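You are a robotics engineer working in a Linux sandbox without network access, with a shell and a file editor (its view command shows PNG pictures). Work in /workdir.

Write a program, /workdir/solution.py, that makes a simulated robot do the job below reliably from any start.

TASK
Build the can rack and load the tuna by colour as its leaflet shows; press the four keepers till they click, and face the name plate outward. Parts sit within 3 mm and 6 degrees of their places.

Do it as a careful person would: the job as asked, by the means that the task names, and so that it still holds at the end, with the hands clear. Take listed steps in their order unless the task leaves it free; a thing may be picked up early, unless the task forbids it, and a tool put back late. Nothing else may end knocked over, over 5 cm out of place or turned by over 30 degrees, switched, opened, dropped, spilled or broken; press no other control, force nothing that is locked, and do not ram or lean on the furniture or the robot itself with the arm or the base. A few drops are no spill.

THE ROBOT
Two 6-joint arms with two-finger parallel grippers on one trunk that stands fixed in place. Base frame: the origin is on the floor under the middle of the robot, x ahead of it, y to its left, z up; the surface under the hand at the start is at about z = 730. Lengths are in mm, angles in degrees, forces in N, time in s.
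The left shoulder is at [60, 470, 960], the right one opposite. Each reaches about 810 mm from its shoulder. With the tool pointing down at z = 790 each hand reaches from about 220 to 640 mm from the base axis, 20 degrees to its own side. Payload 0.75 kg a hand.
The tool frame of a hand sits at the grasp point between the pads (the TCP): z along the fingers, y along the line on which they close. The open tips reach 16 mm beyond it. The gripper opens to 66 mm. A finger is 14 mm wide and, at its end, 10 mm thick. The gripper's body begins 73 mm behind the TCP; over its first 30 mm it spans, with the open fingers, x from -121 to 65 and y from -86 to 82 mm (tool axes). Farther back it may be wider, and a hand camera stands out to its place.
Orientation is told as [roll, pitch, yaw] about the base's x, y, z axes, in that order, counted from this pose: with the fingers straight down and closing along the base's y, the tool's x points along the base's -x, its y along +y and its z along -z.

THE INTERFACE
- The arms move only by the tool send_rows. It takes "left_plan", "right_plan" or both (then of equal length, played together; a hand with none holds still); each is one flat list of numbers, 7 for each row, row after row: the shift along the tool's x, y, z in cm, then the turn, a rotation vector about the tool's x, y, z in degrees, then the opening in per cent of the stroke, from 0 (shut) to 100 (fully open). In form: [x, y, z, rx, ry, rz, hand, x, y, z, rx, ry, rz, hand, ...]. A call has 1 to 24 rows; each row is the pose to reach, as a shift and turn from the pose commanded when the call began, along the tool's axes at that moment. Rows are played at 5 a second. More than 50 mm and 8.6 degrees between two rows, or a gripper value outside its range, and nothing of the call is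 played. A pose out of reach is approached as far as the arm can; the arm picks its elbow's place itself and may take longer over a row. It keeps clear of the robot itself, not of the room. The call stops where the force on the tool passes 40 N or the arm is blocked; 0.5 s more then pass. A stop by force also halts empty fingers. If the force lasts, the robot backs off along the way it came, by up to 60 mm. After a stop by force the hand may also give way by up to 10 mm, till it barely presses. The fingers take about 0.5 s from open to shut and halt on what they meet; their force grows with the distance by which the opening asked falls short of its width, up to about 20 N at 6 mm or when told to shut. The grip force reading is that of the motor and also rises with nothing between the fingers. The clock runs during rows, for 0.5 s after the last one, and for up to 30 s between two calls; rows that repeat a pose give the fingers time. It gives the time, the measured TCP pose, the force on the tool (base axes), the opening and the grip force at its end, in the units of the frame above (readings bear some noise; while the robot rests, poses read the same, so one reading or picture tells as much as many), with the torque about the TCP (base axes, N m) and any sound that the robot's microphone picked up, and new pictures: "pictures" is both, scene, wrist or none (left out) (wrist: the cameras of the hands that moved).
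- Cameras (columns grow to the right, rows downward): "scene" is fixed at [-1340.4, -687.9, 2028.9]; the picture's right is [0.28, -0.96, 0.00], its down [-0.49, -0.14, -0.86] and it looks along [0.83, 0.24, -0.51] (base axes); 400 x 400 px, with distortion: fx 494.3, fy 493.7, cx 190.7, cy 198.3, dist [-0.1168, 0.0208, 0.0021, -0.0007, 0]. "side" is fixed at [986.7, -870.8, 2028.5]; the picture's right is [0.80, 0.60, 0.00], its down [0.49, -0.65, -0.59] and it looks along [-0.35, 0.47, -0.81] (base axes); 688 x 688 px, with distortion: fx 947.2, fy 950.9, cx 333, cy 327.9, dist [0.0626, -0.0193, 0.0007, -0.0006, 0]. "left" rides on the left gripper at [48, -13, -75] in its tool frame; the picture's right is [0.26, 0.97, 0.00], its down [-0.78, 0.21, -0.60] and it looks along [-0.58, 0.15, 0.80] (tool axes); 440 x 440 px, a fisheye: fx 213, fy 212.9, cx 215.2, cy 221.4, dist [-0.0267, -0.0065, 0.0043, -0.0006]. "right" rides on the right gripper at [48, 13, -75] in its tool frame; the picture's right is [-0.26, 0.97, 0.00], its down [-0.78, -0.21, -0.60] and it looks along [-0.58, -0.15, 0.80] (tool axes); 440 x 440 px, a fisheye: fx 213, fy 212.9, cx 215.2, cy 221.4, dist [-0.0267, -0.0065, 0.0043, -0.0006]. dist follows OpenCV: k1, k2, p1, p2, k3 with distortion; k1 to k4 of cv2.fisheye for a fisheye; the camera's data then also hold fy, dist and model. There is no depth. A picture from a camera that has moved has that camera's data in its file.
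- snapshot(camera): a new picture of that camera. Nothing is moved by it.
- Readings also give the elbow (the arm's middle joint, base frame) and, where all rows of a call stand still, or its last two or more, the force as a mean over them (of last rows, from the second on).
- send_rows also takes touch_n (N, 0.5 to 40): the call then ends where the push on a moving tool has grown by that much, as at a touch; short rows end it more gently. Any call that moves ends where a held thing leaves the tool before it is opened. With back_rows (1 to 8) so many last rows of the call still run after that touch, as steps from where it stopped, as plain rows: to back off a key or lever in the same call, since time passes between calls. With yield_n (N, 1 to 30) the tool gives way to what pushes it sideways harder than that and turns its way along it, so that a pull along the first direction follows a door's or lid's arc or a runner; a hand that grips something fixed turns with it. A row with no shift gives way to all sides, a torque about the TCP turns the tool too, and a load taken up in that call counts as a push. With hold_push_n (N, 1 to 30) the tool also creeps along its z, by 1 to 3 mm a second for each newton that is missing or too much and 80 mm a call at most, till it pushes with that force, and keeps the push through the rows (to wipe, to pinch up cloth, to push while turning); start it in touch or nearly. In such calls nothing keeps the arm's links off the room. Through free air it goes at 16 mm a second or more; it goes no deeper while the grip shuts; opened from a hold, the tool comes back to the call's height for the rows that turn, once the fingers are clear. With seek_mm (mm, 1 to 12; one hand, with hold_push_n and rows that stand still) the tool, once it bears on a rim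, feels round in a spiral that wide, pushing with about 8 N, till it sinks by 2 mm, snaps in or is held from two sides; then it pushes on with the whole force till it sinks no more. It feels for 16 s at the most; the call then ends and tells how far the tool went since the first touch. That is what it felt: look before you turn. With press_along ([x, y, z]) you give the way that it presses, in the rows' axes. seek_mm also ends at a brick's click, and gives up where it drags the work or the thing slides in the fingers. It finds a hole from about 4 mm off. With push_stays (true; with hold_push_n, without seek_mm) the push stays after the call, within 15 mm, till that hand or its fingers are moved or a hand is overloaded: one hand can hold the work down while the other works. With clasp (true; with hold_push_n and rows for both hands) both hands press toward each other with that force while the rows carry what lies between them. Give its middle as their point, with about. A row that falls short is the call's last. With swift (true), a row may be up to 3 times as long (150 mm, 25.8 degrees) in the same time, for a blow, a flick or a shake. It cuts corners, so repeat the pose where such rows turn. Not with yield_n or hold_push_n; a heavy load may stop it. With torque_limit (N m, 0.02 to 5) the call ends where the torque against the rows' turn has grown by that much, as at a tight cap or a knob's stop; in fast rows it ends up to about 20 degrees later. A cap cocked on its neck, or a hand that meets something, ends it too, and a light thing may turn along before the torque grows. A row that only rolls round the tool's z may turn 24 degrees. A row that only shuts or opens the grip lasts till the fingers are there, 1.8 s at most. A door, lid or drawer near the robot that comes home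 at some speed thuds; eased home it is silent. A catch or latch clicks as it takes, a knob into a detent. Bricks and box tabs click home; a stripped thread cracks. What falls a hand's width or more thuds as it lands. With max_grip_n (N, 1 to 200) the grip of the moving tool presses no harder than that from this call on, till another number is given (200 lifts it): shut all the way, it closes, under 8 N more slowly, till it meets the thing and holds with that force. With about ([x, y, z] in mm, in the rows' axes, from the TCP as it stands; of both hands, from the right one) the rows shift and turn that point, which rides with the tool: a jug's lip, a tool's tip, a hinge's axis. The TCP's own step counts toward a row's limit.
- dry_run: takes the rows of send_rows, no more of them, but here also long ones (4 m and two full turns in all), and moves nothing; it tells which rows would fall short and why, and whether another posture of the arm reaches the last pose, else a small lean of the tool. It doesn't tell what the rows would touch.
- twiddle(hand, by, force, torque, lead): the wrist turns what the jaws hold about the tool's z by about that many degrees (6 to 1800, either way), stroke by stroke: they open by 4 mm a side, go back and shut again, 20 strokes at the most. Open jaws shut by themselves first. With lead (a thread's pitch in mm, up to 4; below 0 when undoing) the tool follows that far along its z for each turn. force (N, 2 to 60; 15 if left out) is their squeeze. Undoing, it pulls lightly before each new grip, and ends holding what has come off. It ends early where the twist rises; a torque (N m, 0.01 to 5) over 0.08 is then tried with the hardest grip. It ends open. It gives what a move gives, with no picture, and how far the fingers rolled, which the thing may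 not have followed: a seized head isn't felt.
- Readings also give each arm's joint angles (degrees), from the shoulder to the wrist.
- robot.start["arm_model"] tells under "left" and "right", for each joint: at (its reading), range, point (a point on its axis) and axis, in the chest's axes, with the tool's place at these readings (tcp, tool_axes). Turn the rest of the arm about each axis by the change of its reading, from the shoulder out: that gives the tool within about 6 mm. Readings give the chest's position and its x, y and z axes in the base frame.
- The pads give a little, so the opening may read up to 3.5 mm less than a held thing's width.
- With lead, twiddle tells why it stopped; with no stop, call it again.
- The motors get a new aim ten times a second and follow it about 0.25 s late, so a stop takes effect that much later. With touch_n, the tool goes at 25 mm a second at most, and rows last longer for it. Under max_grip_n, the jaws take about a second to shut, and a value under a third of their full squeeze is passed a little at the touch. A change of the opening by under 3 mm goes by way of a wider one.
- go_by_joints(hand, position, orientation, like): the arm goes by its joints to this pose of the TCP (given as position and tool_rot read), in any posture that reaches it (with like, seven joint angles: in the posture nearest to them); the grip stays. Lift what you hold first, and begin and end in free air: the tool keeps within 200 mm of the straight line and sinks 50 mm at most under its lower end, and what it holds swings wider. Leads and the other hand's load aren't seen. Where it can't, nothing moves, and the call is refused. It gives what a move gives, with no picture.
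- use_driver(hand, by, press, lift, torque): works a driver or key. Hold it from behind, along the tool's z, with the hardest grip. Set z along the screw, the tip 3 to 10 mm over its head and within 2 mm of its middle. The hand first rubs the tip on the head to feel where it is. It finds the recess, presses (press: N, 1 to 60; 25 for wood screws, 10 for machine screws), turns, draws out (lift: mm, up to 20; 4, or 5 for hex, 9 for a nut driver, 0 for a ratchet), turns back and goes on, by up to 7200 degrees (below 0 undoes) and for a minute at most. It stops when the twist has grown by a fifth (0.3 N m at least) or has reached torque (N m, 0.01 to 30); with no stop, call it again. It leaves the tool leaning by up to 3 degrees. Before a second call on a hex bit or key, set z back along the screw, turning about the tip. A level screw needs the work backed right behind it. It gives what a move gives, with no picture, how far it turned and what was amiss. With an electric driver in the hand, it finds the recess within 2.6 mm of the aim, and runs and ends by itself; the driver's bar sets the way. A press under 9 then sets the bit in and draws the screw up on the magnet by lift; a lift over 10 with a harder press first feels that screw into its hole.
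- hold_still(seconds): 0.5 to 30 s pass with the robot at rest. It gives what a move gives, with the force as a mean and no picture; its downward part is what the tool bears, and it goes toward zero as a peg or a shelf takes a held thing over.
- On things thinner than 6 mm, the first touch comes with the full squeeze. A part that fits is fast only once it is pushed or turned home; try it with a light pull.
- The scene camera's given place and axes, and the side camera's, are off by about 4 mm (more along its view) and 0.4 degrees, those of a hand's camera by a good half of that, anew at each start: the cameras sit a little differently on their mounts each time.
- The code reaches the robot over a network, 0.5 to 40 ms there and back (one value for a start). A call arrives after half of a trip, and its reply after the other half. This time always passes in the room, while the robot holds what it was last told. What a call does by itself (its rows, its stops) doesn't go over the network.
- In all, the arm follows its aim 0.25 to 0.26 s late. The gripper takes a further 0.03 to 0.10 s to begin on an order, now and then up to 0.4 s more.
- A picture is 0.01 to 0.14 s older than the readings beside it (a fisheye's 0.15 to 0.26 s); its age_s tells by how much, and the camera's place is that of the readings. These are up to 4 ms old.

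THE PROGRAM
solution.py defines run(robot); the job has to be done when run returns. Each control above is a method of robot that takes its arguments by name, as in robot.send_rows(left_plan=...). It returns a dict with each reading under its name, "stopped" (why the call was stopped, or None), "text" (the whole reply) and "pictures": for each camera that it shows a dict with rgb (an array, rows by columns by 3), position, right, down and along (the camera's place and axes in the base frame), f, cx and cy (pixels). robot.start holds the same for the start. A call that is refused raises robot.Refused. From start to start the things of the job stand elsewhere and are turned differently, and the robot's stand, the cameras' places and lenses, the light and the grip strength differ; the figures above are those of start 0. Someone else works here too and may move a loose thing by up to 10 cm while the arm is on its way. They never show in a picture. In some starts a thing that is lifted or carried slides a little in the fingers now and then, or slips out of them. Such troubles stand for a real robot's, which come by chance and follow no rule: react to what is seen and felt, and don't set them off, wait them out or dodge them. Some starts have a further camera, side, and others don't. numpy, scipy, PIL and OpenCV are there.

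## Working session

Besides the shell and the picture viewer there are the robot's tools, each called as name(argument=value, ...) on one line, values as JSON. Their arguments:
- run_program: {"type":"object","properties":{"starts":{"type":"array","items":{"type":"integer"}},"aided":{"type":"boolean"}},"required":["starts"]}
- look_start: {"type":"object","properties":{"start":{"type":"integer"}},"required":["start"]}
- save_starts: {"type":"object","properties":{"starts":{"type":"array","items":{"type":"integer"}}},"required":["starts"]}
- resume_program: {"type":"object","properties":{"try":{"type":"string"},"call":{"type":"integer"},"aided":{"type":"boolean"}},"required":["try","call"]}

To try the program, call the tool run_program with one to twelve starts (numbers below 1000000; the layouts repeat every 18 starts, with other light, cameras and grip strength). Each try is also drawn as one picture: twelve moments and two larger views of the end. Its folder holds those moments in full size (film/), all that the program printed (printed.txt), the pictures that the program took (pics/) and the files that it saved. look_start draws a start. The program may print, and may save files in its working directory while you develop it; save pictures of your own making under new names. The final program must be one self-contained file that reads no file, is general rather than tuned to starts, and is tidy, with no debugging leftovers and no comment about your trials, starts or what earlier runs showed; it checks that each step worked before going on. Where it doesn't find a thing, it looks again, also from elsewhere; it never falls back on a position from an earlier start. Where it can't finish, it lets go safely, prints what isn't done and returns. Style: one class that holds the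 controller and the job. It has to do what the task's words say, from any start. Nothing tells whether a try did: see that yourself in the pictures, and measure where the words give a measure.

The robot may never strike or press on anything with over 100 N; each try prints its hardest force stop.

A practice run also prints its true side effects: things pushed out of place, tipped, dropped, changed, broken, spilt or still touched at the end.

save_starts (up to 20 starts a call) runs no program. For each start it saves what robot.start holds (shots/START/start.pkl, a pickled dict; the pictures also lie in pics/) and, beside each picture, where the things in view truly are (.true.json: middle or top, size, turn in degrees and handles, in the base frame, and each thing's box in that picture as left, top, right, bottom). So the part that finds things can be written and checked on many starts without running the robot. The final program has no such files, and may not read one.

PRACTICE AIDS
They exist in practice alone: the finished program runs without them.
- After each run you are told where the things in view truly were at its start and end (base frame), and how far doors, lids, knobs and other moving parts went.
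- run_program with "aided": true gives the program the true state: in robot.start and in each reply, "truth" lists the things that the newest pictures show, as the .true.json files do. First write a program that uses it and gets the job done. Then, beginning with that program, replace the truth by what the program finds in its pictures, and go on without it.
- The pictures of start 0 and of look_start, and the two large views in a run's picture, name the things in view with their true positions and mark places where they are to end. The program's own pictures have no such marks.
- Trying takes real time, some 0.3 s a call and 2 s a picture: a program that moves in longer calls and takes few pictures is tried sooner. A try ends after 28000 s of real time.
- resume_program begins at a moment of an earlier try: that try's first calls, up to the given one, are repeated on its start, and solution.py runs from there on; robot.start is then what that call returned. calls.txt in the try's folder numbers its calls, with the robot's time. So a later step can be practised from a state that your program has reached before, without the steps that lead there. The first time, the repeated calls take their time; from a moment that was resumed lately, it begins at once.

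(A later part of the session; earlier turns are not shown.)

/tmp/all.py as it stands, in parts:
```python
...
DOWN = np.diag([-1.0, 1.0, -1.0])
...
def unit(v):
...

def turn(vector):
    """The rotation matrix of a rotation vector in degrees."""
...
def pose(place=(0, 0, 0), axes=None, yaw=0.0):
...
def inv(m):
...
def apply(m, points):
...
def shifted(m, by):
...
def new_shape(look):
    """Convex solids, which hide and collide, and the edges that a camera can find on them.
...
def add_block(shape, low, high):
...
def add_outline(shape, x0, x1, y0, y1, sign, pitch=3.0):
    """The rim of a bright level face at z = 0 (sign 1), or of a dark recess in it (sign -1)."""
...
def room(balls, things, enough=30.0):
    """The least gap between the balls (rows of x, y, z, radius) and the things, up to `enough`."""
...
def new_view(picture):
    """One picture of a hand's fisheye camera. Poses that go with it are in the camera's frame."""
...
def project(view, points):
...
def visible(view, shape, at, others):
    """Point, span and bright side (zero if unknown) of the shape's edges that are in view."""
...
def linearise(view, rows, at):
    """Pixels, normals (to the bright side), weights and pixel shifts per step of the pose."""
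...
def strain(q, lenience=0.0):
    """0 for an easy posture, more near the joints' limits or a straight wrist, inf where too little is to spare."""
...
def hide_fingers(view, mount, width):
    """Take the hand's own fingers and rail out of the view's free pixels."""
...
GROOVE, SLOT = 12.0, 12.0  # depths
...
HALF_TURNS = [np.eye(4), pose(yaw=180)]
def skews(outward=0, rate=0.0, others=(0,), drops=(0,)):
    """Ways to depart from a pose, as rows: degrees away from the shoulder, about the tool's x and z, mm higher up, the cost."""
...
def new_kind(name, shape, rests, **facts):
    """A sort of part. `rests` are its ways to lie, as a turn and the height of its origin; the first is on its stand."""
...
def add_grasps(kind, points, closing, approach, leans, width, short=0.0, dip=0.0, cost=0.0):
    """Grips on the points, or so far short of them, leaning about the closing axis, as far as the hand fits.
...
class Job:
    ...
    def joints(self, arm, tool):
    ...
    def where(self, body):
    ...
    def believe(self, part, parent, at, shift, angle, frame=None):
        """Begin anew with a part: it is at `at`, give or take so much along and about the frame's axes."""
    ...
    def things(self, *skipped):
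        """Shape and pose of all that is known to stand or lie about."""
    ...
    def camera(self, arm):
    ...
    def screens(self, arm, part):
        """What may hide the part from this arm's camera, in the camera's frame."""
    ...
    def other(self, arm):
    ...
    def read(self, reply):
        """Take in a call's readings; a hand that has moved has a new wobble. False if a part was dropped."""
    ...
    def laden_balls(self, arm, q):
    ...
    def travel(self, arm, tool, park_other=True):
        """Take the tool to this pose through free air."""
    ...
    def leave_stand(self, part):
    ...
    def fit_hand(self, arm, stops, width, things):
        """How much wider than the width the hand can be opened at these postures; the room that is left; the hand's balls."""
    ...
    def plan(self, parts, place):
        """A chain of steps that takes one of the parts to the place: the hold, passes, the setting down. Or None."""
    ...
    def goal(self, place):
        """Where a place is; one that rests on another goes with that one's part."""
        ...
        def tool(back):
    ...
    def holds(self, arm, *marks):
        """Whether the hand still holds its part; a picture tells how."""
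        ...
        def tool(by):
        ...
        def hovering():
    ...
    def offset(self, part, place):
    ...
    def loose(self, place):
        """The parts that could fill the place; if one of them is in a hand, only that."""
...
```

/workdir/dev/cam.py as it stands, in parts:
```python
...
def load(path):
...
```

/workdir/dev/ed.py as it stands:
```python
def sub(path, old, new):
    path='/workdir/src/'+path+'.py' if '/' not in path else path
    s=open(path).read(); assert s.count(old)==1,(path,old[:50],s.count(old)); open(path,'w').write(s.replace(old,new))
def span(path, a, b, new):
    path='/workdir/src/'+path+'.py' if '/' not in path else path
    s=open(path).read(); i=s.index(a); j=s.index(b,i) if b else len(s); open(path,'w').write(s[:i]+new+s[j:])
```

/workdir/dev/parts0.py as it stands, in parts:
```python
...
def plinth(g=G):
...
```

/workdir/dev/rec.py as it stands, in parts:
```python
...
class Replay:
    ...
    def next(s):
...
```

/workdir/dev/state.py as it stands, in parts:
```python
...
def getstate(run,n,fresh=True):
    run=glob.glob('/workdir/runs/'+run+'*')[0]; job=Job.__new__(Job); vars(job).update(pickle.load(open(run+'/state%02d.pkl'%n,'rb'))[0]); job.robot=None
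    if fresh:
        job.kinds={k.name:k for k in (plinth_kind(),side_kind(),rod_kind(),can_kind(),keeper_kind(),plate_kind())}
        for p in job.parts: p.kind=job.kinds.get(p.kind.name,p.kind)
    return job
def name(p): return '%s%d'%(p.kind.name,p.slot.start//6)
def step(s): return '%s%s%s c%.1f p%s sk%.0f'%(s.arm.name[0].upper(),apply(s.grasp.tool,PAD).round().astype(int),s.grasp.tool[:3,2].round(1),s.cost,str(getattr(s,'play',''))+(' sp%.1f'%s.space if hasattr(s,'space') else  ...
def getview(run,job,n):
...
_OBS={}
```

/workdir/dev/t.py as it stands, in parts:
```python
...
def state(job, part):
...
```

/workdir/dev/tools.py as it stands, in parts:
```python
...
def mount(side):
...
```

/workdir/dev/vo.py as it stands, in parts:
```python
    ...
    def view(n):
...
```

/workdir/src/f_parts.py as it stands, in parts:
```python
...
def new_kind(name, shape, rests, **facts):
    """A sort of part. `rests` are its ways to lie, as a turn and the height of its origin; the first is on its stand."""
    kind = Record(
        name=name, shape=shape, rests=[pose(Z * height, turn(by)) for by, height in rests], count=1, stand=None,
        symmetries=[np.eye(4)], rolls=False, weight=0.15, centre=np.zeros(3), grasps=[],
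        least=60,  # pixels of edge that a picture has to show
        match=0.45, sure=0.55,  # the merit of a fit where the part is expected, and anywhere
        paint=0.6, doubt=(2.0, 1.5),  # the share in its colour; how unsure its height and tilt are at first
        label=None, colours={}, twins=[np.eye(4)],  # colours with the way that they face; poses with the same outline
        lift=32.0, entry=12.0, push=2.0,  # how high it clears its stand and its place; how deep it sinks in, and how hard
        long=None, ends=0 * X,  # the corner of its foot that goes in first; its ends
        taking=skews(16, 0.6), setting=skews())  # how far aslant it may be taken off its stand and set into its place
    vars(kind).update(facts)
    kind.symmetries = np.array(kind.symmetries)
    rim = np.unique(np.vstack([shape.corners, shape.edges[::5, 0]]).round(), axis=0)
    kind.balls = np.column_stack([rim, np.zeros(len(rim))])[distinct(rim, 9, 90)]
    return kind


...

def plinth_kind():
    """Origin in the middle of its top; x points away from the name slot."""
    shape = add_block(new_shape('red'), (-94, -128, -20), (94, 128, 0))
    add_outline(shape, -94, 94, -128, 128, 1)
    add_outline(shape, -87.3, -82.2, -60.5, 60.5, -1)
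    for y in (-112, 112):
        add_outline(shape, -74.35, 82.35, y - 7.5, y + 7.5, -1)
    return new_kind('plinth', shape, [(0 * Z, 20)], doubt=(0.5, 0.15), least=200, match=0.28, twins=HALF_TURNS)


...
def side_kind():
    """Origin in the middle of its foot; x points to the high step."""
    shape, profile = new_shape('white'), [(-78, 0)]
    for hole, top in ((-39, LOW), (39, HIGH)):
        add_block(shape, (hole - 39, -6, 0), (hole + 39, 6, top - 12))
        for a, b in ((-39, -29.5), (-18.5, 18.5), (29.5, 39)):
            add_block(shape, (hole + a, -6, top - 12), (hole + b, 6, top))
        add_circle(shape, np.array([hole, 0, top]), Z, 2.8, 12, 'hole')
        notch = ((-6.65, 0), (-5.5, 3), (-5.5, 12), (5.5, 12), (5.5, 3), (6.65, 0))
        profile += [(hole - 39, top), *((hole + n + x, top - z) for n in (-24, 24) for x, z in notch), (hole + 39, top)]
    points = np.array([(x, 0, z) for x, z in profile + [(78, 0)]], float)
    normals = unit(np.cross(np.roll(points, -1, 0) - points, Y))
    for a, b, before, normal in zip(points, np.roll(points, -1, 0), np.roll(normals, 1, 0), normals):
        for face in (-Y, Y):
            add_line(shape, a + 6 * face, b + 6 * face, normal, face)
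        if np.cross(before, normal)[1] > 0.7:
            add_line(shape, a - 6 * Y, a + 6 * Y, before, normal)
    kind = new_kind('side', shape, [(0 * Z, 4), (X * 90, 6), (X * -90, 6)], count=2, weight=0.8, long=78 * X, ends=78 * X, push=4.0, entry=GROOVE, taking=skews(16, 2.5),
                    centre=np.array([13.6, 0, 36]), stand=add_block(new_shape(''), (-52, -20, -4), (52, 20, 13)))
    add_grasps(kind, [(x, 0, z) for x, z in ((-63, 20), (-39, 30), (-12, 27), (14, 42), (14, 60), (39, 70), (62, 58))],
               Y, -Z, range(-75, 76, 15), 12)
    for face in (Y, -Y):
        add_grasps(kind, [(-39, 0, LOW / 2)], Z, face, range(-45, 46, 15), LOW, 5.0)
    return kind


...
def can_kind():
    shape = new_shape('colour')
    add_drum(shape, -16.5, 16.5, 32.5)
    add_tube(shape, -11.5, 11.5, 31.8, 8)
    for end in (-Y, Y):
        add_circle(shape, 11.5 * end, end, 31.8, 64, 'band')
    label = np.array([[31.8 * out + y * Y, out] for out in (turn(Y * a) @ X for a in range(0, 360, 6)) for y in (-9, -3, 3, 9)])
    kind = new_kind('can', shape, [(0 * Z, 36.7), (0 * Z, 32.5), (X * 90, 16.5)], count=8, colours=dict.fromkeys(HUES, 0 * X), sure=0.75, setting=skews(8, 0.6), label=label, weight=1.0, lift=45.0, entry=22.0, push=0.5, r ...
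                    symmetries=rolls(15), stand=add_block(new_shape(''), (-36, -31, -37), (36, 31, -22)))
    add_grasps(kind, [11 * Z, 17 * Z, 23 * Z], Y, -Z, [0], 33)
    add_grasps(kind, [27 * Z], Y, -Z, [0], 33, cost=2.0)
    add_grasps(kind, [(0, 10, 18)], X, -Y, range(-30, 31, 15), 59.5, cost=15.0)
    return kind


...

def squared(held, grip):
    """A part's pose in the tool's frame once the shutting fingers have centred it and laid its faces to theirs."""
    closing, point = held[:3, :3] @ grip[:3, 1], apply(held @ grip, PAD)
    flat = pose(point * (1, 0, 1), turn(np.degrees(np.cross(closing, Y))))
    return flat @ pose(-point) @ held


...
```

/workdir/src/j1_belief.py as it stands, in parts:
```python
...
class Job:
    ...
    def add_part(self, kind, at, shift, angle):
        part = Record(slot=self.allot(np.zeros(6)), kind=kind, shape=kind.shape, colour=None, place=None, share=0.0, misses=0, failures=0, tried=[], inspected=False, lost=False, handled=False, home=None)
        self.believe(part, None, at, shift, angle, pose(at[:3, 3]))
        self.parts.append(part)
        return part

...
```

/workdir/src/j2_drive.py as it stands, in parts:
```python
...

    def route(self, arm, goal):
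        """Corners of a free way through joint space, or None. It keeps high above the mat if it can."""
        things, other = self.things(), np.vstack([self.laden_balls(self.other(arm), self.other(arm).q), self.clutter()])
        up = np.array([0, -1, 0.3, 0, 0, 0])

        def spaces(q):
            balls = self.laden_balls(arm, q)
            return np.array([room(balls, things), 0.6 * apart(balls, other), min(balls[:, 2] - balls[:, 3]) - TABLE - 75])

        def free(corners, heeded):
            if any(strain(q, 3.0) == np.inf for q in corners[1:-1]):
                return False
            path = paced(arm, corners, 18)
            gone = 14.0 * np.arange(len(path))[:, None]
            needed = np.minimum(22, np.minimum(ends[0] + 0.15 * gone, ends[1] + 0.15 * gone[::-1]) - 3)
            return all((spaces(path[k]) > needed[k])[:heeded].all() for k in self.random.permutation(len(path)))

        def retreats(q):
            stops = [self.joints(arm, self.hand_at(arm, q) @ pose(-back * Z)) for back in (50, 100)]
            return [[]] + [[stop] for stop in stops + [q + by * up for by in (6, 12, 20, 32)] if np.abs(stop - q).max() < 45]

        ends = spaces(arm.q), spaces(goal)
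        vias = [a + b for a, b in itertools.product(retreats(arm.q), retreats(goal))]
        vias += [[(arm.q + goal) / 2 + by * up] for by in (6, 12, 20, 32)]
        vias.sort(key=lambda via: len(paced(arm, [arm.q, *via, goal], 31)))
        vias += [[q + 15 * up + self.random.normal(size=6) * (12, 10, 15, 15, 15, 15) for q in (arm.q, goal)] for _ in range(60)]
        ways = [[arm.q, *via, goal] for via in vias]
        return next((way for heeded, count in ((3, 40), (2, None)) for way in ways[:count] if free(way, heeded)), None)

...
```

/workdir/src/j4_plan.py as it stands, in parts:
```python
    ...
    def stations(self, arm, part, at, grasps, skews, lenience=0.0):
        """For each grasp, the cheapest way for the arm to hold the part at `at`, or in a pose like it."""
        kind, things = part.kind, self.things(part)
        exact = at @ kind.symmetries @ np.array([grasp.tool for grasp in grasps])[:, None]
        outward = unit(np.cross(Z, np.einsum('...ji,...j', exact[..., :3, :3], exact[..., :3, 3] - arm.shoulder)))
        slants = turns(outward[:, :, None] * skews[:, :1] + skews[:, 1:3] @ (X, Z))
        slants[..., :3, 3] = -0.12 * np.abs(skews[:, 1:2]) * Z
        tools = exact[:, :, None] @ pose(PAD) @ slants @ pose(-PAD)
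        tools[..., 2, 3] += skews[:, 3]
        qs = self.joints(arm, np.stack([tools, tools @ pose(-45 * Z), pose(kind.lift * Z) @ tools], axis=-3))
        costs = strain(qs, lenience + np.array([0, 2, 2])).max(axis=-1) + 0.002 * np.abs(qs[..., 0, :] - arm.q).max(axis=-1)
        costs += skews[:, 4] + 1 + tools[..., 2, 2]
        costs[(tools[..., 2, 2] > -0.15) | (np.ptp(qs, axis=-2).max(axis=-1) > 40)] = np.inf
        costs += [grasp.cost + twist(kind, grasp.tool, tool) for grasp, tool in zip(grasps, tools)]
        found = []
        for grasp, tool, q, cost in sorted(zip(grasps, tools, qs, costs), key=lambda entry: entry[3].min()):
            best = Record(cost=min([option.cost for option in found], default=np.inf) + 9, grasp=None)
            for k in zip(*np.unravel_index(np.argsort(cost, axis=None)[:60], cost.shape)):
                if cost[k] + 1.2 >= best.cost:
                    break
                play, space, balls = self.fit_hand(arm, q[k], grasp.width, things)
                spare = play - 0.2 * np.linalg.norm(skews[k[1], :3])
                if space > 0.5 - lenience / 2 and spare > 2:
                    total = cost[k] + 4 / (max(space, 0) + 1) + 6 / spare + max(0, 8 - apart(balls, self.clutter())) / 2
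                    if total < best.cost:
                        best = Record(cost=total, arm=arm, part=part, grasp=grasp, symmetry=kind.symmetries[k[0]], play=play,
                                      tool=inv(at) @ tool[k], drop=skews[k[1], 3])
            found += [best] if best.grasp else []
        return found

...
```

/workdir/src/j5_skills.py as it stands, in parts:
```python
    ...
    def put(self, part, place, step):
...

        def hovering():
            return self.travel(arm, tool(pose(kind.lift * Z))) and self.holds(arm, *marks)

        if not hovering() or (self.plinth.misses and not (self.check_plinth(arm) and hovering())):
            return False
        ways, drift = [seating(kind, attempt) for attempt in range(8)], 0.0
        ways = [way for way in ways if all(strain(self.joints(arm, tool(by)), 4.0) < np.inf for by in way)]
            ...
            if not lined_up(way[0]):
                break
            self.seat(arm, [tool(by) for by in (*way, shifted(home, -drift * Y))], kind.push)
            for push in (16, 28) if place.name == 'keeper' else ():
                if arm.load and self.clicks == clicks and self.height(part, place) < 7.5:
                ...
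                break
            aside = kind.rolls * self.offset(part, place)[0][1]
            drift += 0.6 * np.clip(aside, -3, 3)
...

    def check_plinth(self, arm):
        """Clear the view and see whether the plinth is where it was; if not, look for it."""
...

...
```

View /workdir/v/a.png

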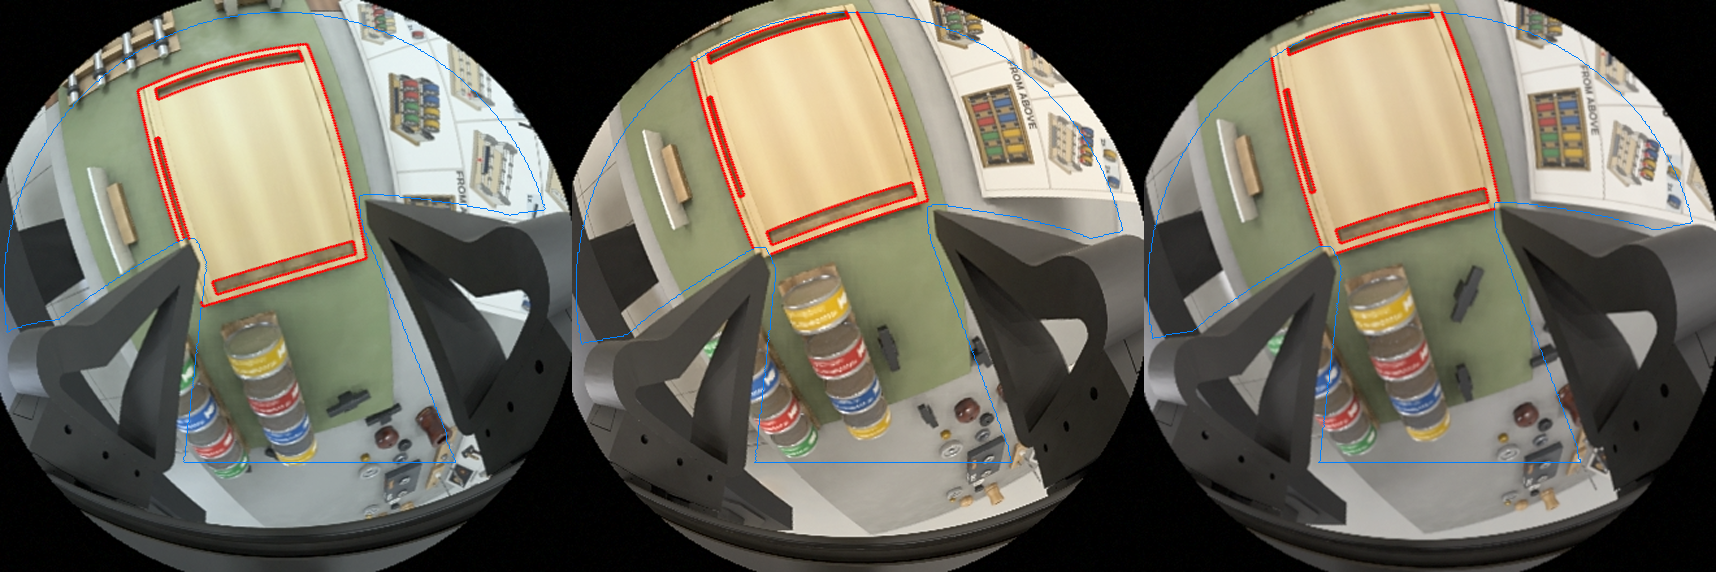

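```bash
cd /workdir && python - <<'E'
exec(open('dev/ed.py').read())
sub('f_parts','''def plinth_kind():
    """Origin in the middle of its top; x points away from the name slot."""
    shape = add_block(new_shape('red'), (-94, -128, -20), (94, 128, 0))
    add_outline(shape, -94, 94, -128, 128, 1)
    add_outline(shape, -87.3, -82.2, -60.5, 60.5, -1)
    for y in (-112, 112):
        add_outline(shape, -74.35, 82.35, y - 7.5, y + 7.5, -1)
    return new_kind('plinth', shape, [(0 * Z, 20)], doubt=(0.5, 0.15), least=200, match=0.28, twins=HALF_TURNS)
''','''def plinth_shape(grooves=()):
    """Origin in the middle of its top; x points away from the name slot."""
    shape = add_block(new_shape('red'), (-94, -128, -20), (94, 128, 0))
    add_outline(shape, -94, 94, -128, 128, 1)
    add_outline(shape, -87.3, -82.2, -60.5, 60.5, -1)
    for y in grooves:
        add_outline(shape, -74.35, 82.35, y - 7.5, y + 7.5, -1)
    return shape


def plinth_kind():
    """The grooves help to find it from afar. Close by they look like a held side's shadow, so it is tracked without them."""
    return new_kind('plinth', plinth_shape((-112, 112)), [(0 * Z, 20)], tracked=plinth_shape(), doubt=(0.5, 0.15),
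                    least=160, match=0.28, paint=0.3, twins=HALF_TURNS)
''')
sub('f_parts',"name=name, shape=shape, rests=","name=name, shape=shape, tracked=shape, rests=")
sub('j1_belief',"kind=kind, shape=kind.shape, colour=None","kind=kind, shape=kind.tracked, colour=None")
sub('j5_skills','''        def hovering():
            return self.travel(arm, tool(pose(kind.lift * Z))) and self.holds(arm, *marks)
''','''        def hovering():
            outward = np.sign(place.local[1, 3]) * Y
            peeks = (tool(pose(kind.lift * Z + aside * outward)) for aside in kind.peeks)
            stop = next((peek for peek in peeks if self.roomy(arm, peek)), tool(pose(kind.lift * Z)))
            return self.travel(arm, stop) and self.holds(arm, *marks)
''')
sub('j2_drive','''    def route(self, arm, goal):''','''    def roomy(self, arm, tool):
        """Whether the arm reaches this pose with room to spare round the hand and its load."""
        q = self.joints(arm, tool)
        return strain(q, 3.0) < np.inf and room(self.laden_balls(arm, q), self.things()) > 10

    def route(self, arm, goal):''')
sub('f_parts',"        long=None, ends=0 * X,  # the corner","        peeks=(),  # how far outward of its place it is first held, so that it leaves the plinth's edge in view\n        long=None, ends=0 * X,  # the corner")
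sub('f_parts',"entry=GROOVE, taking=skews(16, 2.5),","entry=GROOVE, taking=skews(16, 2.5), peeks=(35, 25, -45),")
E
sed -i 's/        for p in job.parts: p.kind=job.kinds.get(p.kind.name,p.kind)/        for p in job.parts: p.kind=job.kinds.get(p.kind.name,p.kind); p.shape=getattr(p.kind,"tracked",p.shape)/' dev/state.py
cat > dev/u18.py <<'E'
exec(open('/workdir/dev/state.py').read())
def yinfo(job,arm,tool,v):
    q=arm.q; arm.q=job.joints(arm,tool); at=inv(job.camera(arm))@job.where(job.plinth)
    rows=visible(v,job.plinth.shape,at,job.screens(arm,job.plinth)); arm.q=q
    if not len(rows): return 'none'
    px,n,w,j=linearise(v,rows,at); j=np.einsum('ni,nij->nj',n,j)@np.kron(np.eye(2),at[:3,:3])
    return '%3.0f/%3.0f'%(4*w.sum(),4*w[np.abs(unit(rows[:,1])[:,0])>.9].sum())
for run in sorted(glob.glob('/workdir/runs/01[567]*'))[int(sys.argv[1])::2]:
  run=os.path.basename(run)
  if run[:3]=='015' and int(run[-3:])%18 in (0,3,4,6,11,12,13,16): continue
  for n in (0,1):
    try: job=getstate(run,n); getview(run,job,1); job=getstate(run,n)
    except Exception as e: continue
    place=job.places[n]; pl=job.plan(job.loose(place),place)
    if not pl: print(run,n,'no plan'); continue
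    s=pl[-1]; arm,part=s.arm,pl[0].part; job.leave_stand(part); part.parent=arm; part.local=inv(s.symmetry@s.grasp.tool); arm.load=part; arm.width=12
    oth=job.other(arm); oth.q=job.joints(oth,pose((400,400*oth.side,1010),DOWN))
    v=getview(run,getstate(run,0),1); v=new_view(dict(rgb=v.rgb,f=v.focal[0],fy=v.focal[1],cx=v.centre[0],cy=v.centre[1],dist=v.dist)); hide_fingers(v,arm.mount,12); v.arm=arm
    out=[]
    for a in (0,35,25,-45):
        t=job.goal(place)@pose(32*Z+a*np.sign(place.local[1,3])*Y)@s.tool
        out.append('%d:%s%s'%(a,yinfo(job,arm,t,v),'' if job.roomy(arm,t) else 'X'))
    print(run[2:3]+run[-3:],int(run[-3:])%18,n,step(s)[:32],' '.join(out),flush=True)
  _OBS.clear()
E
export OMP_NUM_THREADS=1; (timeout 560 python dev/u18.py 0 > /tmp/a0.txt 2>&1 & timeout 560 python dev/u18.py 1 > /tmp/a1.txt 2>&1; wait); cat /tmp/a0.txt /tmp/a1.txt
```

```text
5131 5 0 R[14  0 42][ 0.  0. -1.] c0.8 p2 0: 99/ 39 35:240/176 25:234/172 -45:436/232X
5131 5 1 L[14  0 60][ 0.5  0.  -0.9] c0.9 0:180/  0 35:325/155 25:335/155 -45:332/154X
5135 9 0 R[14  0 42][ 0.  0. -1.] c0.7 p2 0: 74/ 39 35:205/172 25:202/167 -45:276/221
5135 9 1 L[14  0 60][ 0.7  0.  -0.7] c1.0 0:178/  0 35:282/119 25:298/123 -45:315/123X
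5140 14 0 L[14  0 60][ 0.  0. -1.] c0.8 p2 0:631/279 35:512/241 25:393/ 97 -45:728/316
6144 0 0 R[39  0 70][ 0.3  0.  -1. ] c2.1 0:207/ 19 35:328/156 25:343/159 -45:369/178
6144 0 1 L[-39   0  30][ 0.7  0.  -0.7] c 0:228/ 83 35:323/167 25:313/162 -45:508/162X
6157 13 0 R[14  0 42][ 0.  0. -1.] c0.7 p2 0: 71/  7 35:243/176 25:234/168 -45:421/228
6157 13 1 L[14  0 60][ 0.7  0.  -0.7] c1.0 0:180/  0 35:287/122 25:303/126 -45:311/125X
7162 0 0 R[39  0 70][ 0.3  0.  -1. ] c2.0 0:209/ 22 35:329/157 25:343/161 -45:376/184
7162 0 1 L[-39   0  30][ 0.7  0.  -0.7] c 0:231/ 82 35:324/167 25:316/162 -45:527/158X
7166 4 0 R[14  0 60][ 0.3  0.  -1. ] c1.3 0:385/184 35:315/118 25:279/ 85 -45:509/228X
7166 4 1 L[14  0 60][ 0.7  0.  -0.7] c1.0 0:179/  0 35:288/123 25:303/128 -45:312/122X
7173 11 0 R[-12   0  27][ 0.7  0.  -0.7] c 0:175/  9 35:327/161X 25:328/161 -45:240/ 96
Traceback (most recent call last):
  File "/workdir/dev/u18.py", line 14, in <module>
    place=job.places[n]; pl=job.plan(job.loose(place),place)
                            ~~~~~~~~^^^^^^^^^^^^^^^^^^^^^^^^
  File "/tmp/all.py", line 1552, in plan
    return self.cheapest(parts, self.goal(place), 0.0) or self.cheapest(parts, self.goal(place), 3.0)
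           ~~~~~~~~~~~~~^^^^^^^^^^^^^^^^^^^^^^^^^^^^^^
  File "/tmp/all.py", line 1555, in cheapest
    part, kind = parts[0], parts[0].kind
                 ~~~~~^^^
IndexError: list index out of range
5127 1 0 R[14  0 42][ 0.7  0.  -0.7] c1.2 0:255/ 95 35:331/174 25:206/ 52 -45:370/124
5127 1 1 L[14  0 42][ 0.  0. -1.] c0.7 p2 0: 23/  0 35:189/168 25:185/164 -45:173/162X
5133 7 0 R[14  0 60][ 0.9  0.  -0.5] c1.3 0:169/  0 35:238/ 86 25:256/ 91 -45:271/ 92
5133 7 1 L[14  0 60][ 0.5  0.  -0.9] c0.9 0:183/  0 35:323/151 25:337/155 -45:334/147X
5136 10 0 L[14  0 60][ 0.  0. -1.] c0.7 p2 0:177/ 37 35:262/130 25:277/134 -45:357/195
6148 4 0 R[14  0 60][ 0.3  0.  -1. ] c1.3 0:367/173 35:309/115 25:266/ 76 -45:483/205X
6148 4 1 L[14  0 60][ 0.7  0.  -0.7] c1.0 0:181/  0 35:286/120 25:302/125 -45:310/119X
6156 12 0 R[14  0 42][ 0.3  0.  -1. ] c0.7 0: 67/  6 35:233/167 25:224/158 -45:233/193
6156 12 1 L[14  0 60][ 0.7  0.  -0.7] c1.0 0:179/  0 35:285/121 25:296/121 -45:314/119X
7165 3 0 L[14  0 60][ 0.  0. -1.] c0.7 p2 0:572/263 35:427/215 25:312/ 83 -45:677/302
7165 3 1 R[39  0 70][-0.9  0.  -0.5] c2.6 0:381/ 27 35:446/113X 25:464/118X -45:455/107
7168 6 0 R[14  0 60][ 0.9  0.  -0.5] c1.3 0:176/  0 35:249/ 92 25:261/ 92 -45:272/ 94
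7168 6 1 L[14  0 42][ 0.3  0.  -1. ] c0.8 0: 52/  0 35:217/162 25:216/160 -45:184/155
7178 16 0 R[14  0 60][ 0.3  0.  -1. ] c0.8 0:175/ 36 35:311/168 25:310/166 -45:317/204X
7178 16 1 L[14  0 60][ 0.7  0.  -0.7] c1.0 0:180/  0 35:291/125 25:302/126 -45:312/119
```

```bash
cd /workdir && python - <<'E'
exec(open('dev/ed.py').read())
sub('j5_skills','''            outward = np.sign(place.local[1, 3]) * Y
            peeks = (tool(pose(kind.lift * Z + aside * outward)) for aside in kind.peeks)
            stop = next((peek for peek in peeks if self.roomy(arm, peek)), tool(pose(kind.lift * Z)))
            return self.travel(arm, stop) and self.holds(arm, *marks)
''','''            hover = tool(pose(kind.lift * Z))
            return self.travel(arm, self.peek(arm, place, hover) if place.name == 'side' else hover) and self.holds(arm, *marks)
''')
sub('j5_skills','''    def check_plinth(self, arm):''','''    def peek(self, arm, place, hover):
        """Straight over its groove a side hides the plinth's edge. A tool pose beside that one which leaves it in view."""
        outward = np.sign(place.local[1, 3]) * self.where(self.plinth)[:3, 1]
        eye = (apply(hover, arm.mount[:3, 3]) - self.goal(place)[:3, 3]) @ outward
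        peeks = (shifted(hover, by * outward) for by in (np.clip(12 - eye, 0, 30), -45))
        return next((tool for tool in peeks if self.roomy(arm, tool)), hover)

    def check_plinth(self, arm):''')
sub('f_parts',"        peeks=(),  # how far outward of its place it is first held, so that it leaves the plinth's edge in view\n","")
sub('f_parts'," peeks=(35, 25, -45),","")
E
export OMP_NUM_THREADS=1; timeout 560 python dev/u14.py 017_start165 2>&1 | cut -c1-260; cat dev/u15.py
```

```text
10 4s ['R[ 0 25 26][ 0.  0. -1.] c2.3 p22.0 sk0', 'L[  0 -54  31][ 0.   0.7 -0.8] c7.0 p16 sk0', 'L[  0 -54  31][ 0.   0.7 -0.8] c11.0 p6.0 sk0'] (5, array([-29.1,  76.8,  30.4, -38.1,  58.5,  78.1]))
11 0s ['R[ 0  0 11][ 0.  0. -1.] c1.7 p15.0 sk0', 'R[ 0  0 11][ 0.  0. -1.] c1.1 p22.0 sk0'] (0, array([  53.6,   60.7,   38. ,  -15.5,   72.8, -129. ]))
12 2s ['R[ 0  0 23][ 0.  0. -1.] c1.8 p22.0 sk0', 'R[ 0  0 23][ 0.  0. -1.] c2.6 p6.0 sk0'] (0, array([ 49.7,  51.6,  52.3, -15.2,  67. ,  48. ]))
13 4s ['R[ 0  0 23][ 0.  0. -1.] c1.5 p22.0 sk0', 'R[ 0  0 23][ 0.  0. -1.] c3.1 p6.0 sk0'] (0, array([ 61. ,  62.7,  36. , -30.5,  66.7,  63.3]))
14 3s ['R[ 0  0 23][ 0.  0. -1.] c2.3 p10.0 sk0', 'R[ 0  0 23][ 0.  0. -1.] c3.9 p6.0 sk0'] (0, array([ 71.2,  68.5,  42.4, -70.7,  59.6, -81.6]))
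15 4s ['R[ 0  0 27][ 0.  0. -1.] c3.0 p22.0 sk0', 'R[ 0  0 27][ 0.  0. -1.] c21.0 p6.0 sk8'] (0, array([ 48.1,  73.7,  19.5, -14.4,  69.2,  44.4]))
16 1s ['R[ 0  0 23][ 0.  0. -1.] c1.5 p22.0 sk0', 'R[ 0  0 23][ 0.  0. -1.] c3.8 p6.0 sk0'] (0, array([  44.9,   69.7,   27. ,  -13.7,   73.2, -138.4]))
17 11s ['L[ 0 10 18][ 0.  -0.9 -0.5] c18.1 p6.5 sk0', 'L[ 0 10 18][ 0.  -0.9 -0.5] c20.5 p6.5 sk2'] (0, array([-26.5,  76.6,  35.5, -66.8,  69.5,  73.3]))
18 4s ['R[ 0  0 23][ 0.  0. -1.] c1.4 p22.0 sk0', 'L[ 0  0 23][ 0.  0. -1.] c4.8 p16 sk0', 'L[ 0  0 23][ 0.  0. -1.] c2.5 p6.0 sk0'] (0, array([-44.8,  65. ,  35.9,  16.1,  72. , 129.7]))
exec(open('/workdir/dev/state.py').read())
job=getstate(sys.argv[1],10); K=job.kinds['can']
for place in job.places[11:]:
    goal=job.goal(place); things=job.things()
    if place.number in (15,17):
      print(place.number,goal[:3,3].round())
      for arm in job.arms:
        for z in (23,27):
          for drop in (0,5):
           for sk in (0,4):
            row=[]
            for lean in range(0,56,5):
                K.grasps=[]; add_grasps(K,[z*Z],Y,-Z,[0],33); best=None
                for g in K.grasps:
                    t=shifted(goal@pose(axes=turn(Y*lean))@g.tool,drop*Z)
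                    out=unit(np.cross(Z,t[:3,:3].T@(t[:3,3]-arm.shoulder))); t=t@pose(PAD)@pose(axes=turn(out*sk))@pose(-PAD)
                    qs=job.joints(arm,np.stack([t,t@pose(-45*Z),pose(45*Z)@t])); c=strain(qs,3+np.array([0,2,2])).max()
                    if c<np.inf:
                        sp=job.fit_hand(arm,qs,33,things)[1]
                        if best is None or sp>best[1]: best=(c,sp,qs[0,1],qs[0,2],qs[2,2])
                row.append('%d:-'%lean if best is None else '%d:c%.0f,sp%.0f,q%.0f/%.0f/%.0f'%(lean,*best))
            if any(r[-1]!='-' for r in row): print(arm.name[0],z,drop,sk,' '.join([r for r in row if '-' != r[-1]][:5]))
    part=job.loose(place)[0]; job.leave_stand(part); job.believe(part,job.plinth,job.goal(place),1,1); part.place,place.part=place,part
```

```bash
cd /workdir; ls v | head -50; ls runs | head -12
```

```text
a.png
a0.png
a1.png
a9.png
b.png
c0.png
c5.png
c7.png
k.png
m0.png
m1.png
m2.png
s0.png
s1.png
s10.png
s9.png
002_start5
003_start5
004_start5
005_start1
005_start9
006_start1
006_start10
006_start15
007_start0
007_start1
007_start10
007_start7
```

```bash
cd /workdir; cat > dev/u19.py <<'E'
exec(open('/workdir/dev/state.py').read())
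# rectify the leaflet from a hand picture
job=getstate('017_start166',0); M=job.where(job.mat); ims=[]
for run,n in (('017_start166',31),('017_start166',1),('017_start162',1),('017_start166',7)):
    job=getstate(run,0); M=job.where(job.mat); v=getview(run,job,n)
    u,w=np.meshgrid(np.linspace(280,-220,750),np.linspace(1.05,-.05,480))
    P=np.dstack([200+155*w,u,-12+272*w]); px=project(v,apply(inv(job.camera(v.arm))@M,P.reshape(-1,3))).reshape(480,750,2)
    ims.append(cv2.remap(v.rgb.clip(0,255).astype(np.uint8)[...,::-1],px[...,0].astype(np.float32),px[...,1].astype(np.float32),cv2.INTER_CUBIC))
cv2.imwrite('v/a.png',np.vstack([np.hstack(ims[:2]),np.hstack(ims[2:])]))
E
python dev/u19.py; ls runs/00[2-6]*/ | head -40 | tr '\n' ' '
```

```text
runs/002_start5/: calls.txt film.png printed.txt solution.py  runs/003_start5/: calls.txt film.png printed.txt solution.py  runs/004_start5/: calls.txt film.png fric.pkl printed.txt solution.py  runs/005_start1/: calls.txt film.png printed.txt solution.py  runs/005_start9/: calls.txt film.png printed.txt solution.py  runs/006_start1/: calls.txt film.png log.pkl printed.txt solution.py  runs/006_start10/: calls.txt 
```

View /workdir/v/a.png

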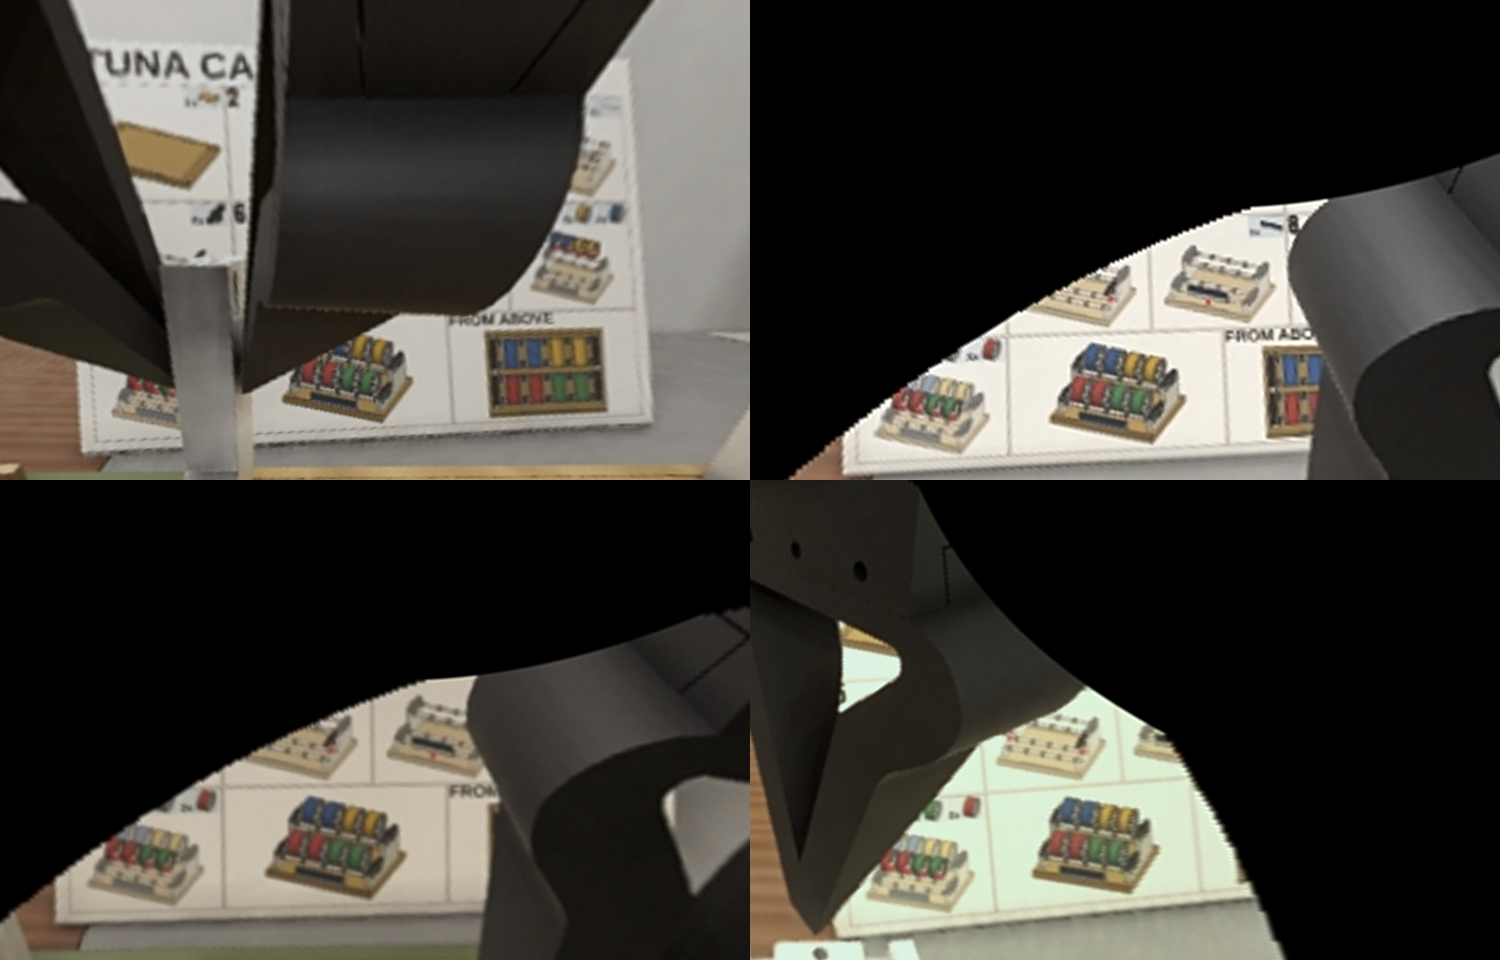

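```bash
cd /workdir && python - <<'E'
exec(open('dev/ed.py').read())
sub('j4_plan','''        kind, things = part.kind, self.things(part)
        exact = at @ kind.symmetries @ np.array([grasp.tool for grasp in grasps])[:, None]
''','''        kind, things, grips = part.kind, self.things(part), np.array([grasp.tool for grasp in grasps])[:, None]
        exact = at @ kind.symmetries @ grips
''')
sub('j4_plan','''        tools[..., 2, 3] += skews[:, 3]
''','''        if skews is kind.setting:
            tools[..., :3, 3] += at[:3, 3] - footing(kind, tools @ np.linalg.inv(grips)[:, None])
        tools[..., 2, 3] += skews[:, 3]
''')
sub('f_parts','''def squared(held, grip):''','''def footing(kind, at):
    """Where the origin of a part at this pose comes to lie when it is let go: a tilted can rights itself on its foot."""
    return at[..., :3, 3] + kind.rolls * kind.entry * at[..., 2:3, 1] * at[..., :3, 1]


def squared(held, grip):''')
sub('j5_skills',"aside = kind.rolls * self.offset(part, place)[0][1]","aside = kind.rolls * footing(kind, inv(self.goal(place)) @ self.where(part))[1]")
sub('f_parts',"setting=skews(8, 0.6), label=label","setting=skews(20, 0.6, drops=(0, 4)), label=label")
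E
export OMP_NUM_THREADS=1; (timeout 560 python dev/u14.py 017_start165 > /tmp/a0.txt 2>&1 & timeout 560 python dev/u14.py 017_start183 > /tmp/a1.txt 2>&1; wait); cat /tmp/a0.txt /tmp/a1.txt | cut -c1-230
```

```text
10 7s ['R[ 0 25 26][ 0.  0. -1.] c2.3 p22.0 sk0', 'L[  0 -54  31][ 0.   0.7 -0.8] c7.0 p16 sk0', 'L[  0 -54  31][ 0.   0.7 -0.8] c11.0 p6.0 sk0'] (5, array([-29.1,  76.8,  30.4, -38.1,  58.5,  78.1]))
11 1s ['R[ 0  0 11][ 0.  0. -1.] c1.7 p15.0 sk0', 'R[ 0  0 11][ 0.  0. -1.] c1.1 p22.0 sk0'] (0, array([  53.7,   60.7,   38. ,  -15.5,   72.9, -129. ]))
12 5s ['R[ 0  0 23][ 0.  0. -1.] c1.8 p22.0 sk0', 'R[ 0  0 23][ 0.  0. -1.] c2.6 p6.0 sk0'] (0, array([ 49.7,  51.6,  52.2, -15.2,  67. ,  48. ]))
13 5s ['R[ 0  0 23][ 0.  0. -1.] c1.5 p22.0 sk0', 'R[ 0  0 23][ 0.  0. -1.] c3.1 p6.0 sk0'] (0, array([ 61. ,  62.8,  35.9, -30.5,  66.8,  63.3]))
14 5s ['R[ 0  0 23][ 0.  0. -1.] c2.3 p10.0 sk0', 'R[ 0  0 23][ 0.  0. -1.] c3.9 p6.0 sk0'] (0, array([ 71.2,  68.5,  42.3, -70.6,  59.6, -81.7]))
15 9s None None
16 3s ['R[ 0  0 23][ 0.  0. -1.] c1.5 p22.0 sk0', 'R[ 0  0 23][ 0.  0. -1.] c3.8 p6.0 sk0'] (0, array([  44.9,   69.7,   26.9,  -13.7,   73.2, -138.4]))
17 16s ['L[ 0 10 18][ 0.  -0.9 -0.5] c18.1 p6.5 sk0', 'L[ 0 10 18][ 0.  -0.9 -0.5] c20.2 p6.5 sk2'] (0, array([-26.5,  76.3,  36. , -66.9,  69.4,  73.6]))
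18 5s ['R[ 0  0 23][ 0.  0. -1.] c1.4 p22.0 sk0', 'L[ 0  0 23][ 0.  0. -1.] c4.8 p16 sk0', 'L[ 0  0 23][ 0.  0. -1.] c2.5 p6.0 sk0'] (0, array([-44.8,  65. ,  36. ,  16.1,  72. , 129.7]))
10 5s ['R[ 0 25 26][ 0.  0. -1.] c2.3 p22.0 sk0', 'L[  0 -54  31][ 0.   0.7 -0.8] c7.0 p16 sk0', 'L[  0 -54  31][ 0.   0.7 -0.8] c11.1 p6.0 sk0'] (5, array([-29.1,  76.7,  30.6, -37.5,  58.4,  77.9]))
11 1s ['R[ 0  0 11][ 0.  0. -1.] c1.4 p15.0 sk0', 'R[ 0  0 11][ 0.  0. -1.] c1.1 p22.0 sk0'] (0, array([  53.5,   60.3,   38.7,  -15.4,   72.2, -129. ]))
12 4s ['R[ 0  0 23][ 0.  0. -1.] c1.5 p22.0 sk0', 'R[ 0  0 23][ 0.  0. -1.] c2.6 p6.0 sk0'] (0, array([ 49.6,  51.3,  52.8, -15.1,  66.5,  48. ]))
13 4s ['R[ 0  0 23][ 0.  0. -1.] c1.0 p22.0 sk0', 'R[ 0  0 23][ 0.  0. -1.] c3.0 p6.0 sk0'] (0, array([ 60.9,  62.4,  36.5, -30.5,  66.3,  63.5]))
14 5s ['R[ 0  0 23][ 0.  0. -1.] c2.4 p22.0 sk0', 'R[ 0  0 23][ 0.  0. -1.] c3.9 p6.0 sk0'] (0, array([ 71.2,  68.4,  42.4, -70.6,  59.6, -81.6]))
15 10s ['R[ 0  0 27][ 0.  0. -1.] c3.0 p22.0 sk0', 'R[ 0  0 27][ 0.  0. -1.] c14.4 p6.0 sk8'] (0, array([ 47.9,  70.7,  25.6, -14.5,  65.8,  44.8]))
16 3s ['R[ 0  0 23][ 0.  0. -1.] c1.3 p22.0 sk0', 'R[ 0  0 23][ 0.  0. -1.] c3.5 p6.0 sk0'] (0, array([  44.8,   69.1,   28.2,  -13.6,   72.3, -138.4]))
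17 7s ['R[ 0  0 23][ 0.  0. -1.] c1.4 p22.0 sk0', 'L[ 0  0 27][ 0.  0. -1.] c6.9 p16 sk0', 'L[ 0  0 27][ 0.  0. -1.] c11.6 p6.0 sk6'] (0, array([-47.4,  71.3,  23.7,  16.5,  72.7, -51.5]))
18 5s ['R[ 0  0 23][ 0.  0. -1.] c1.6 p22.0 sk0', 'L[ 0  0 23][ 0.  0. -1.] c4.8 p16 sk0', 'L[ 0  0 23][ 0.  0. -1.] c2.8 p6.0 sk0'] (0, array([-44.8,  65.1,  35.8,  16.1,  72. , 129.9]))
```

```bash
cd /workdir && cat > dev/u15.py <<'E'
exec(open('/workdir/dev/state.py').read())
job=getstate(sys.argv[1],10); K=job.kinds['can']
for place in job.places[11:]:
    goal=job.goal(place); things=job.things()
    if place.number in (15,17):
      print(place.number,goal[:3,3].round())
      arm=job.arms[place.number==15]
      for z in (23,27):
           for tilt in (0,4,8,12,16):
            row=[]
            for lean in range(0,46,5):
                K.grasps=[]; add_grasps(K,[z*Z],Y,-Z,[0],33); best=None
                for g,s in itertools.product(K.grasps,(1,-1)):
                    c_=goal@pose(axes=turn(X*tilt*s)@turn(Y*lean)); c_[:3,3]+=goal[:3,3]-footing(K,c_)+0.2*tilt*Z
                    t=c_@g.tool
                    qs=job.joints(arm,np.stack([t,t@pose(-45*Z),pose(45*Z)@t])); c=strain(qs,0+np.array([0,2,2])).max()
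                    if c<np.inf:
                        sp=job.fit_hand(arm,qs,33,things)[1]
                        if best is None or sp-c>best[1]-best[0]: best=(c,sp,qs[0,1],qs[0,2],qs[2,2])
                row.append('%d:-'%lean if best is None else '%d:c%.0f,sp%.0f,q%.0f/%.0f/%.0f'%(lean,*best))
            if any(r[-1]!='-' for r in row): print(arm.name[0],z,tilt,' '.join([r for r in row if '-' != r[-1]][:6]))
    part=job.loose(place)[0]; job.leave_stand(part); job.believe(part,job.plinth,job.goal(place),1,1); part.place,place.part=place,part
E
OMP_NUM_THREADS=1 python dev/u15.py 017_start165; sed -n '/^def strain/,/^def /p' src/d_arm.py
```

```text
15 [548. -19. 813.]
r 23 0 25:c2,sp-10,q72/25/18 30:c0,sp-13,q69/31/27 35:c0,sp-13,q67/39/36 40:c0,sp-14,q65/46/43 45:c0,sp-19,q64/50/49
r 23 4 20:c4,sp-4,q73/22/13 25:c1,sp-7,q70/29/24 30:c0,sp-14,q66/38/35 35:c0,sp-19,q63/47/44 40:c0,sp-18,q62/52/50 45:c0,sp-21,q61/55/53
r 23 8 20:c1,sp-3,q70/27/20 25:c0,sp-10,q66/37/32 30:c0,sp-17,q63/44/41 35:c0,sp-24,q61/51/49 40:c0,sp-23,q60/56/54 45:c0,sp-24,q60/58/57
r 23 12 15:c1,sp-0,q70/27/21 20:c0,sp-5,q67/34/30 25:c0,sp-12,q63/42/39 30:c0,sp-20,q61/49/46 35:c0,sp-23,q59/54/52 40:c0,sp-26,q58/60/58
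r 23 16 10:c3,sp6,q72/23/15 15:c0,sp-2,q66/35/30 20:c0,sp-7,q64/40/36 25:c0,sp-13,q61/47/44 30:c0,sp-17,q59/53/51 35:c0,sp-21,q58/58/56
r 27 0 25:c5,sp-6,q74/21/12 30:c0,sp-13,q68/35/31 35:c0,sp-13,q66/40/37 40:c0,sp-13,q64/46/44 45:c0,sp-15,q63/51/50
r 27 4 20:c3,sp-4,q72/22/14 25:c0,sp-7,q69/30/25 30:c0,sp-14,q65/39/35 35:c0,sp-19,q62/48/45 40:c0,sp-18,q61/53/51 45:c0,sp-18,q61/55/54
r 27 8 20:c1,sp-1,q70/27/21 25:c0,sp-8,q65/37/33 30:c0,sp-15,q62/45/41 35:c0,sp-22,q61/50/48 40:c0,sp-24,q59/57/55 45:c0,sp-23,q59/60/59
r 27 12 15:c1,sp1,q69/28/22 20:c0,sp-3,q66/35/30 25:c0,sp-10,q63/43/39 30:c0,sp-17,q60/50/47 35:c0,sp-23,q59/55/53 40:c0,sp-26,q58/59/57
r 27 16 10:c3,sp6,q71/24/15 15:c0,sp0,q67/32/26 20:c0,sp-5,q63/41/37 25:c0,sp-13,q60/48/45 30:c0,sp-18,q58/54/51 35:c0,sp-20,q57/59/57
17 [543.  31. 813.]
l 23 0 25:c3,sp-6,q73/22/15 30:c0,sp-13,q69/31/27 35:c0,sp-13,q66/40/37 40:c0,sp-14,q66/43/41 45:c0,sp-19,q65/47/46
l 23 4 20:c3,sp-2,q72/23/15 25:c0,sp-7,q68/33/28 30:c0,sp-14,q65/39/36 35:c0,sp-19,q70/32/29 40:c0,sp-18,q68/38/36 45:c0,sp-21,q68/41/40
l 23 8 15:c1,sp1,q69/28/21 20:c0,sp-3,q67/33/28 25:c0,sp-10,q64/40/37 30:c0,sp-17,q62/46/43 35:c0,sp-24,q61/50/48 40:c0,sp-23,q72/31/28
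l 23 12 10:c1,sp7,q69/28/21 15:c0,sp-0,q65/36/32 20:c0,sp-5,q63/41/37 25:c0,sp-12,q61/47/44 30:c0,sp-20,q59/51/49 35:c0,sp-23,q59/55/53
l 23 16 5:c1,sp12,q70/26/20 10:c0,sp6,q65/36/31 15:c0,sp-2,q62/43/40 20:c0,sp-7,q60/47/44 25:c0,sp-13,q58/52/49 30:c0,sp-17,q57/56/54
l 27 0 25:c3,sp-6,q72/23/15 30:c0,sp-13,q68/34/31 35:c0,sp-13,q66/39/35 40:c0,sp-13,q65/44/41 45:c0,sp-15,q64/48/46
l 27 4 20:c2,sp0,q71/24/16 25:c0,sp-7,q67/33/28 30:c0,sp-14,q65/40/36 35:c0,sp-19,q70/33/29 40:c0,sp-18,q68/39/37 45:c0,sp-18,q67/42/40
l 27 8 15:c2,sp4,q70/24/16 20:c0,sp-1,q66/34/29 25:c0,sp-8,q63/41/37 30:c0,sp-15,q61/46/43 35:c0,sp-22,q60/51/48 40:c0,sp-24,q72/31/29
l 27 12 10:c1,sp8,q69/28/21 15:c0,sp3,q66/34/29 20:c0,sp-3,q63/42/37 25:c0,sp-10,q60/47/44 30:c0,sp-17,q59/52/49 35:c0,sp-23,q58/56/54
l 27 16 5:c1,sp12,q69/27/20 10:c0,sp8,q66/34/28 15:c0,sp0,q62/42/37 20:c0,sp-5,q60/48/44 25:c0,sp-13,q58/53/50 30:c0,sp-18,q56/57/55
def strain(q, lenience=0.0):
    """0 for an easy posture, more near the joints' limits or a straight wrist, inf where too little is to spare."""
    spare = margins(q) - (8, 4.5, 8, 8, 8, 8)
    near = np.maximum(0, 1 - spare / (20, 5, 20, 20, 20, 20))
    return np.where(spare.min(axis=-1) > -lenience, near.sum(axis=-1) + near[..., 1:3] ** 4 @ (1.5, 3), np.inf)


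def lag(arm, q):
```

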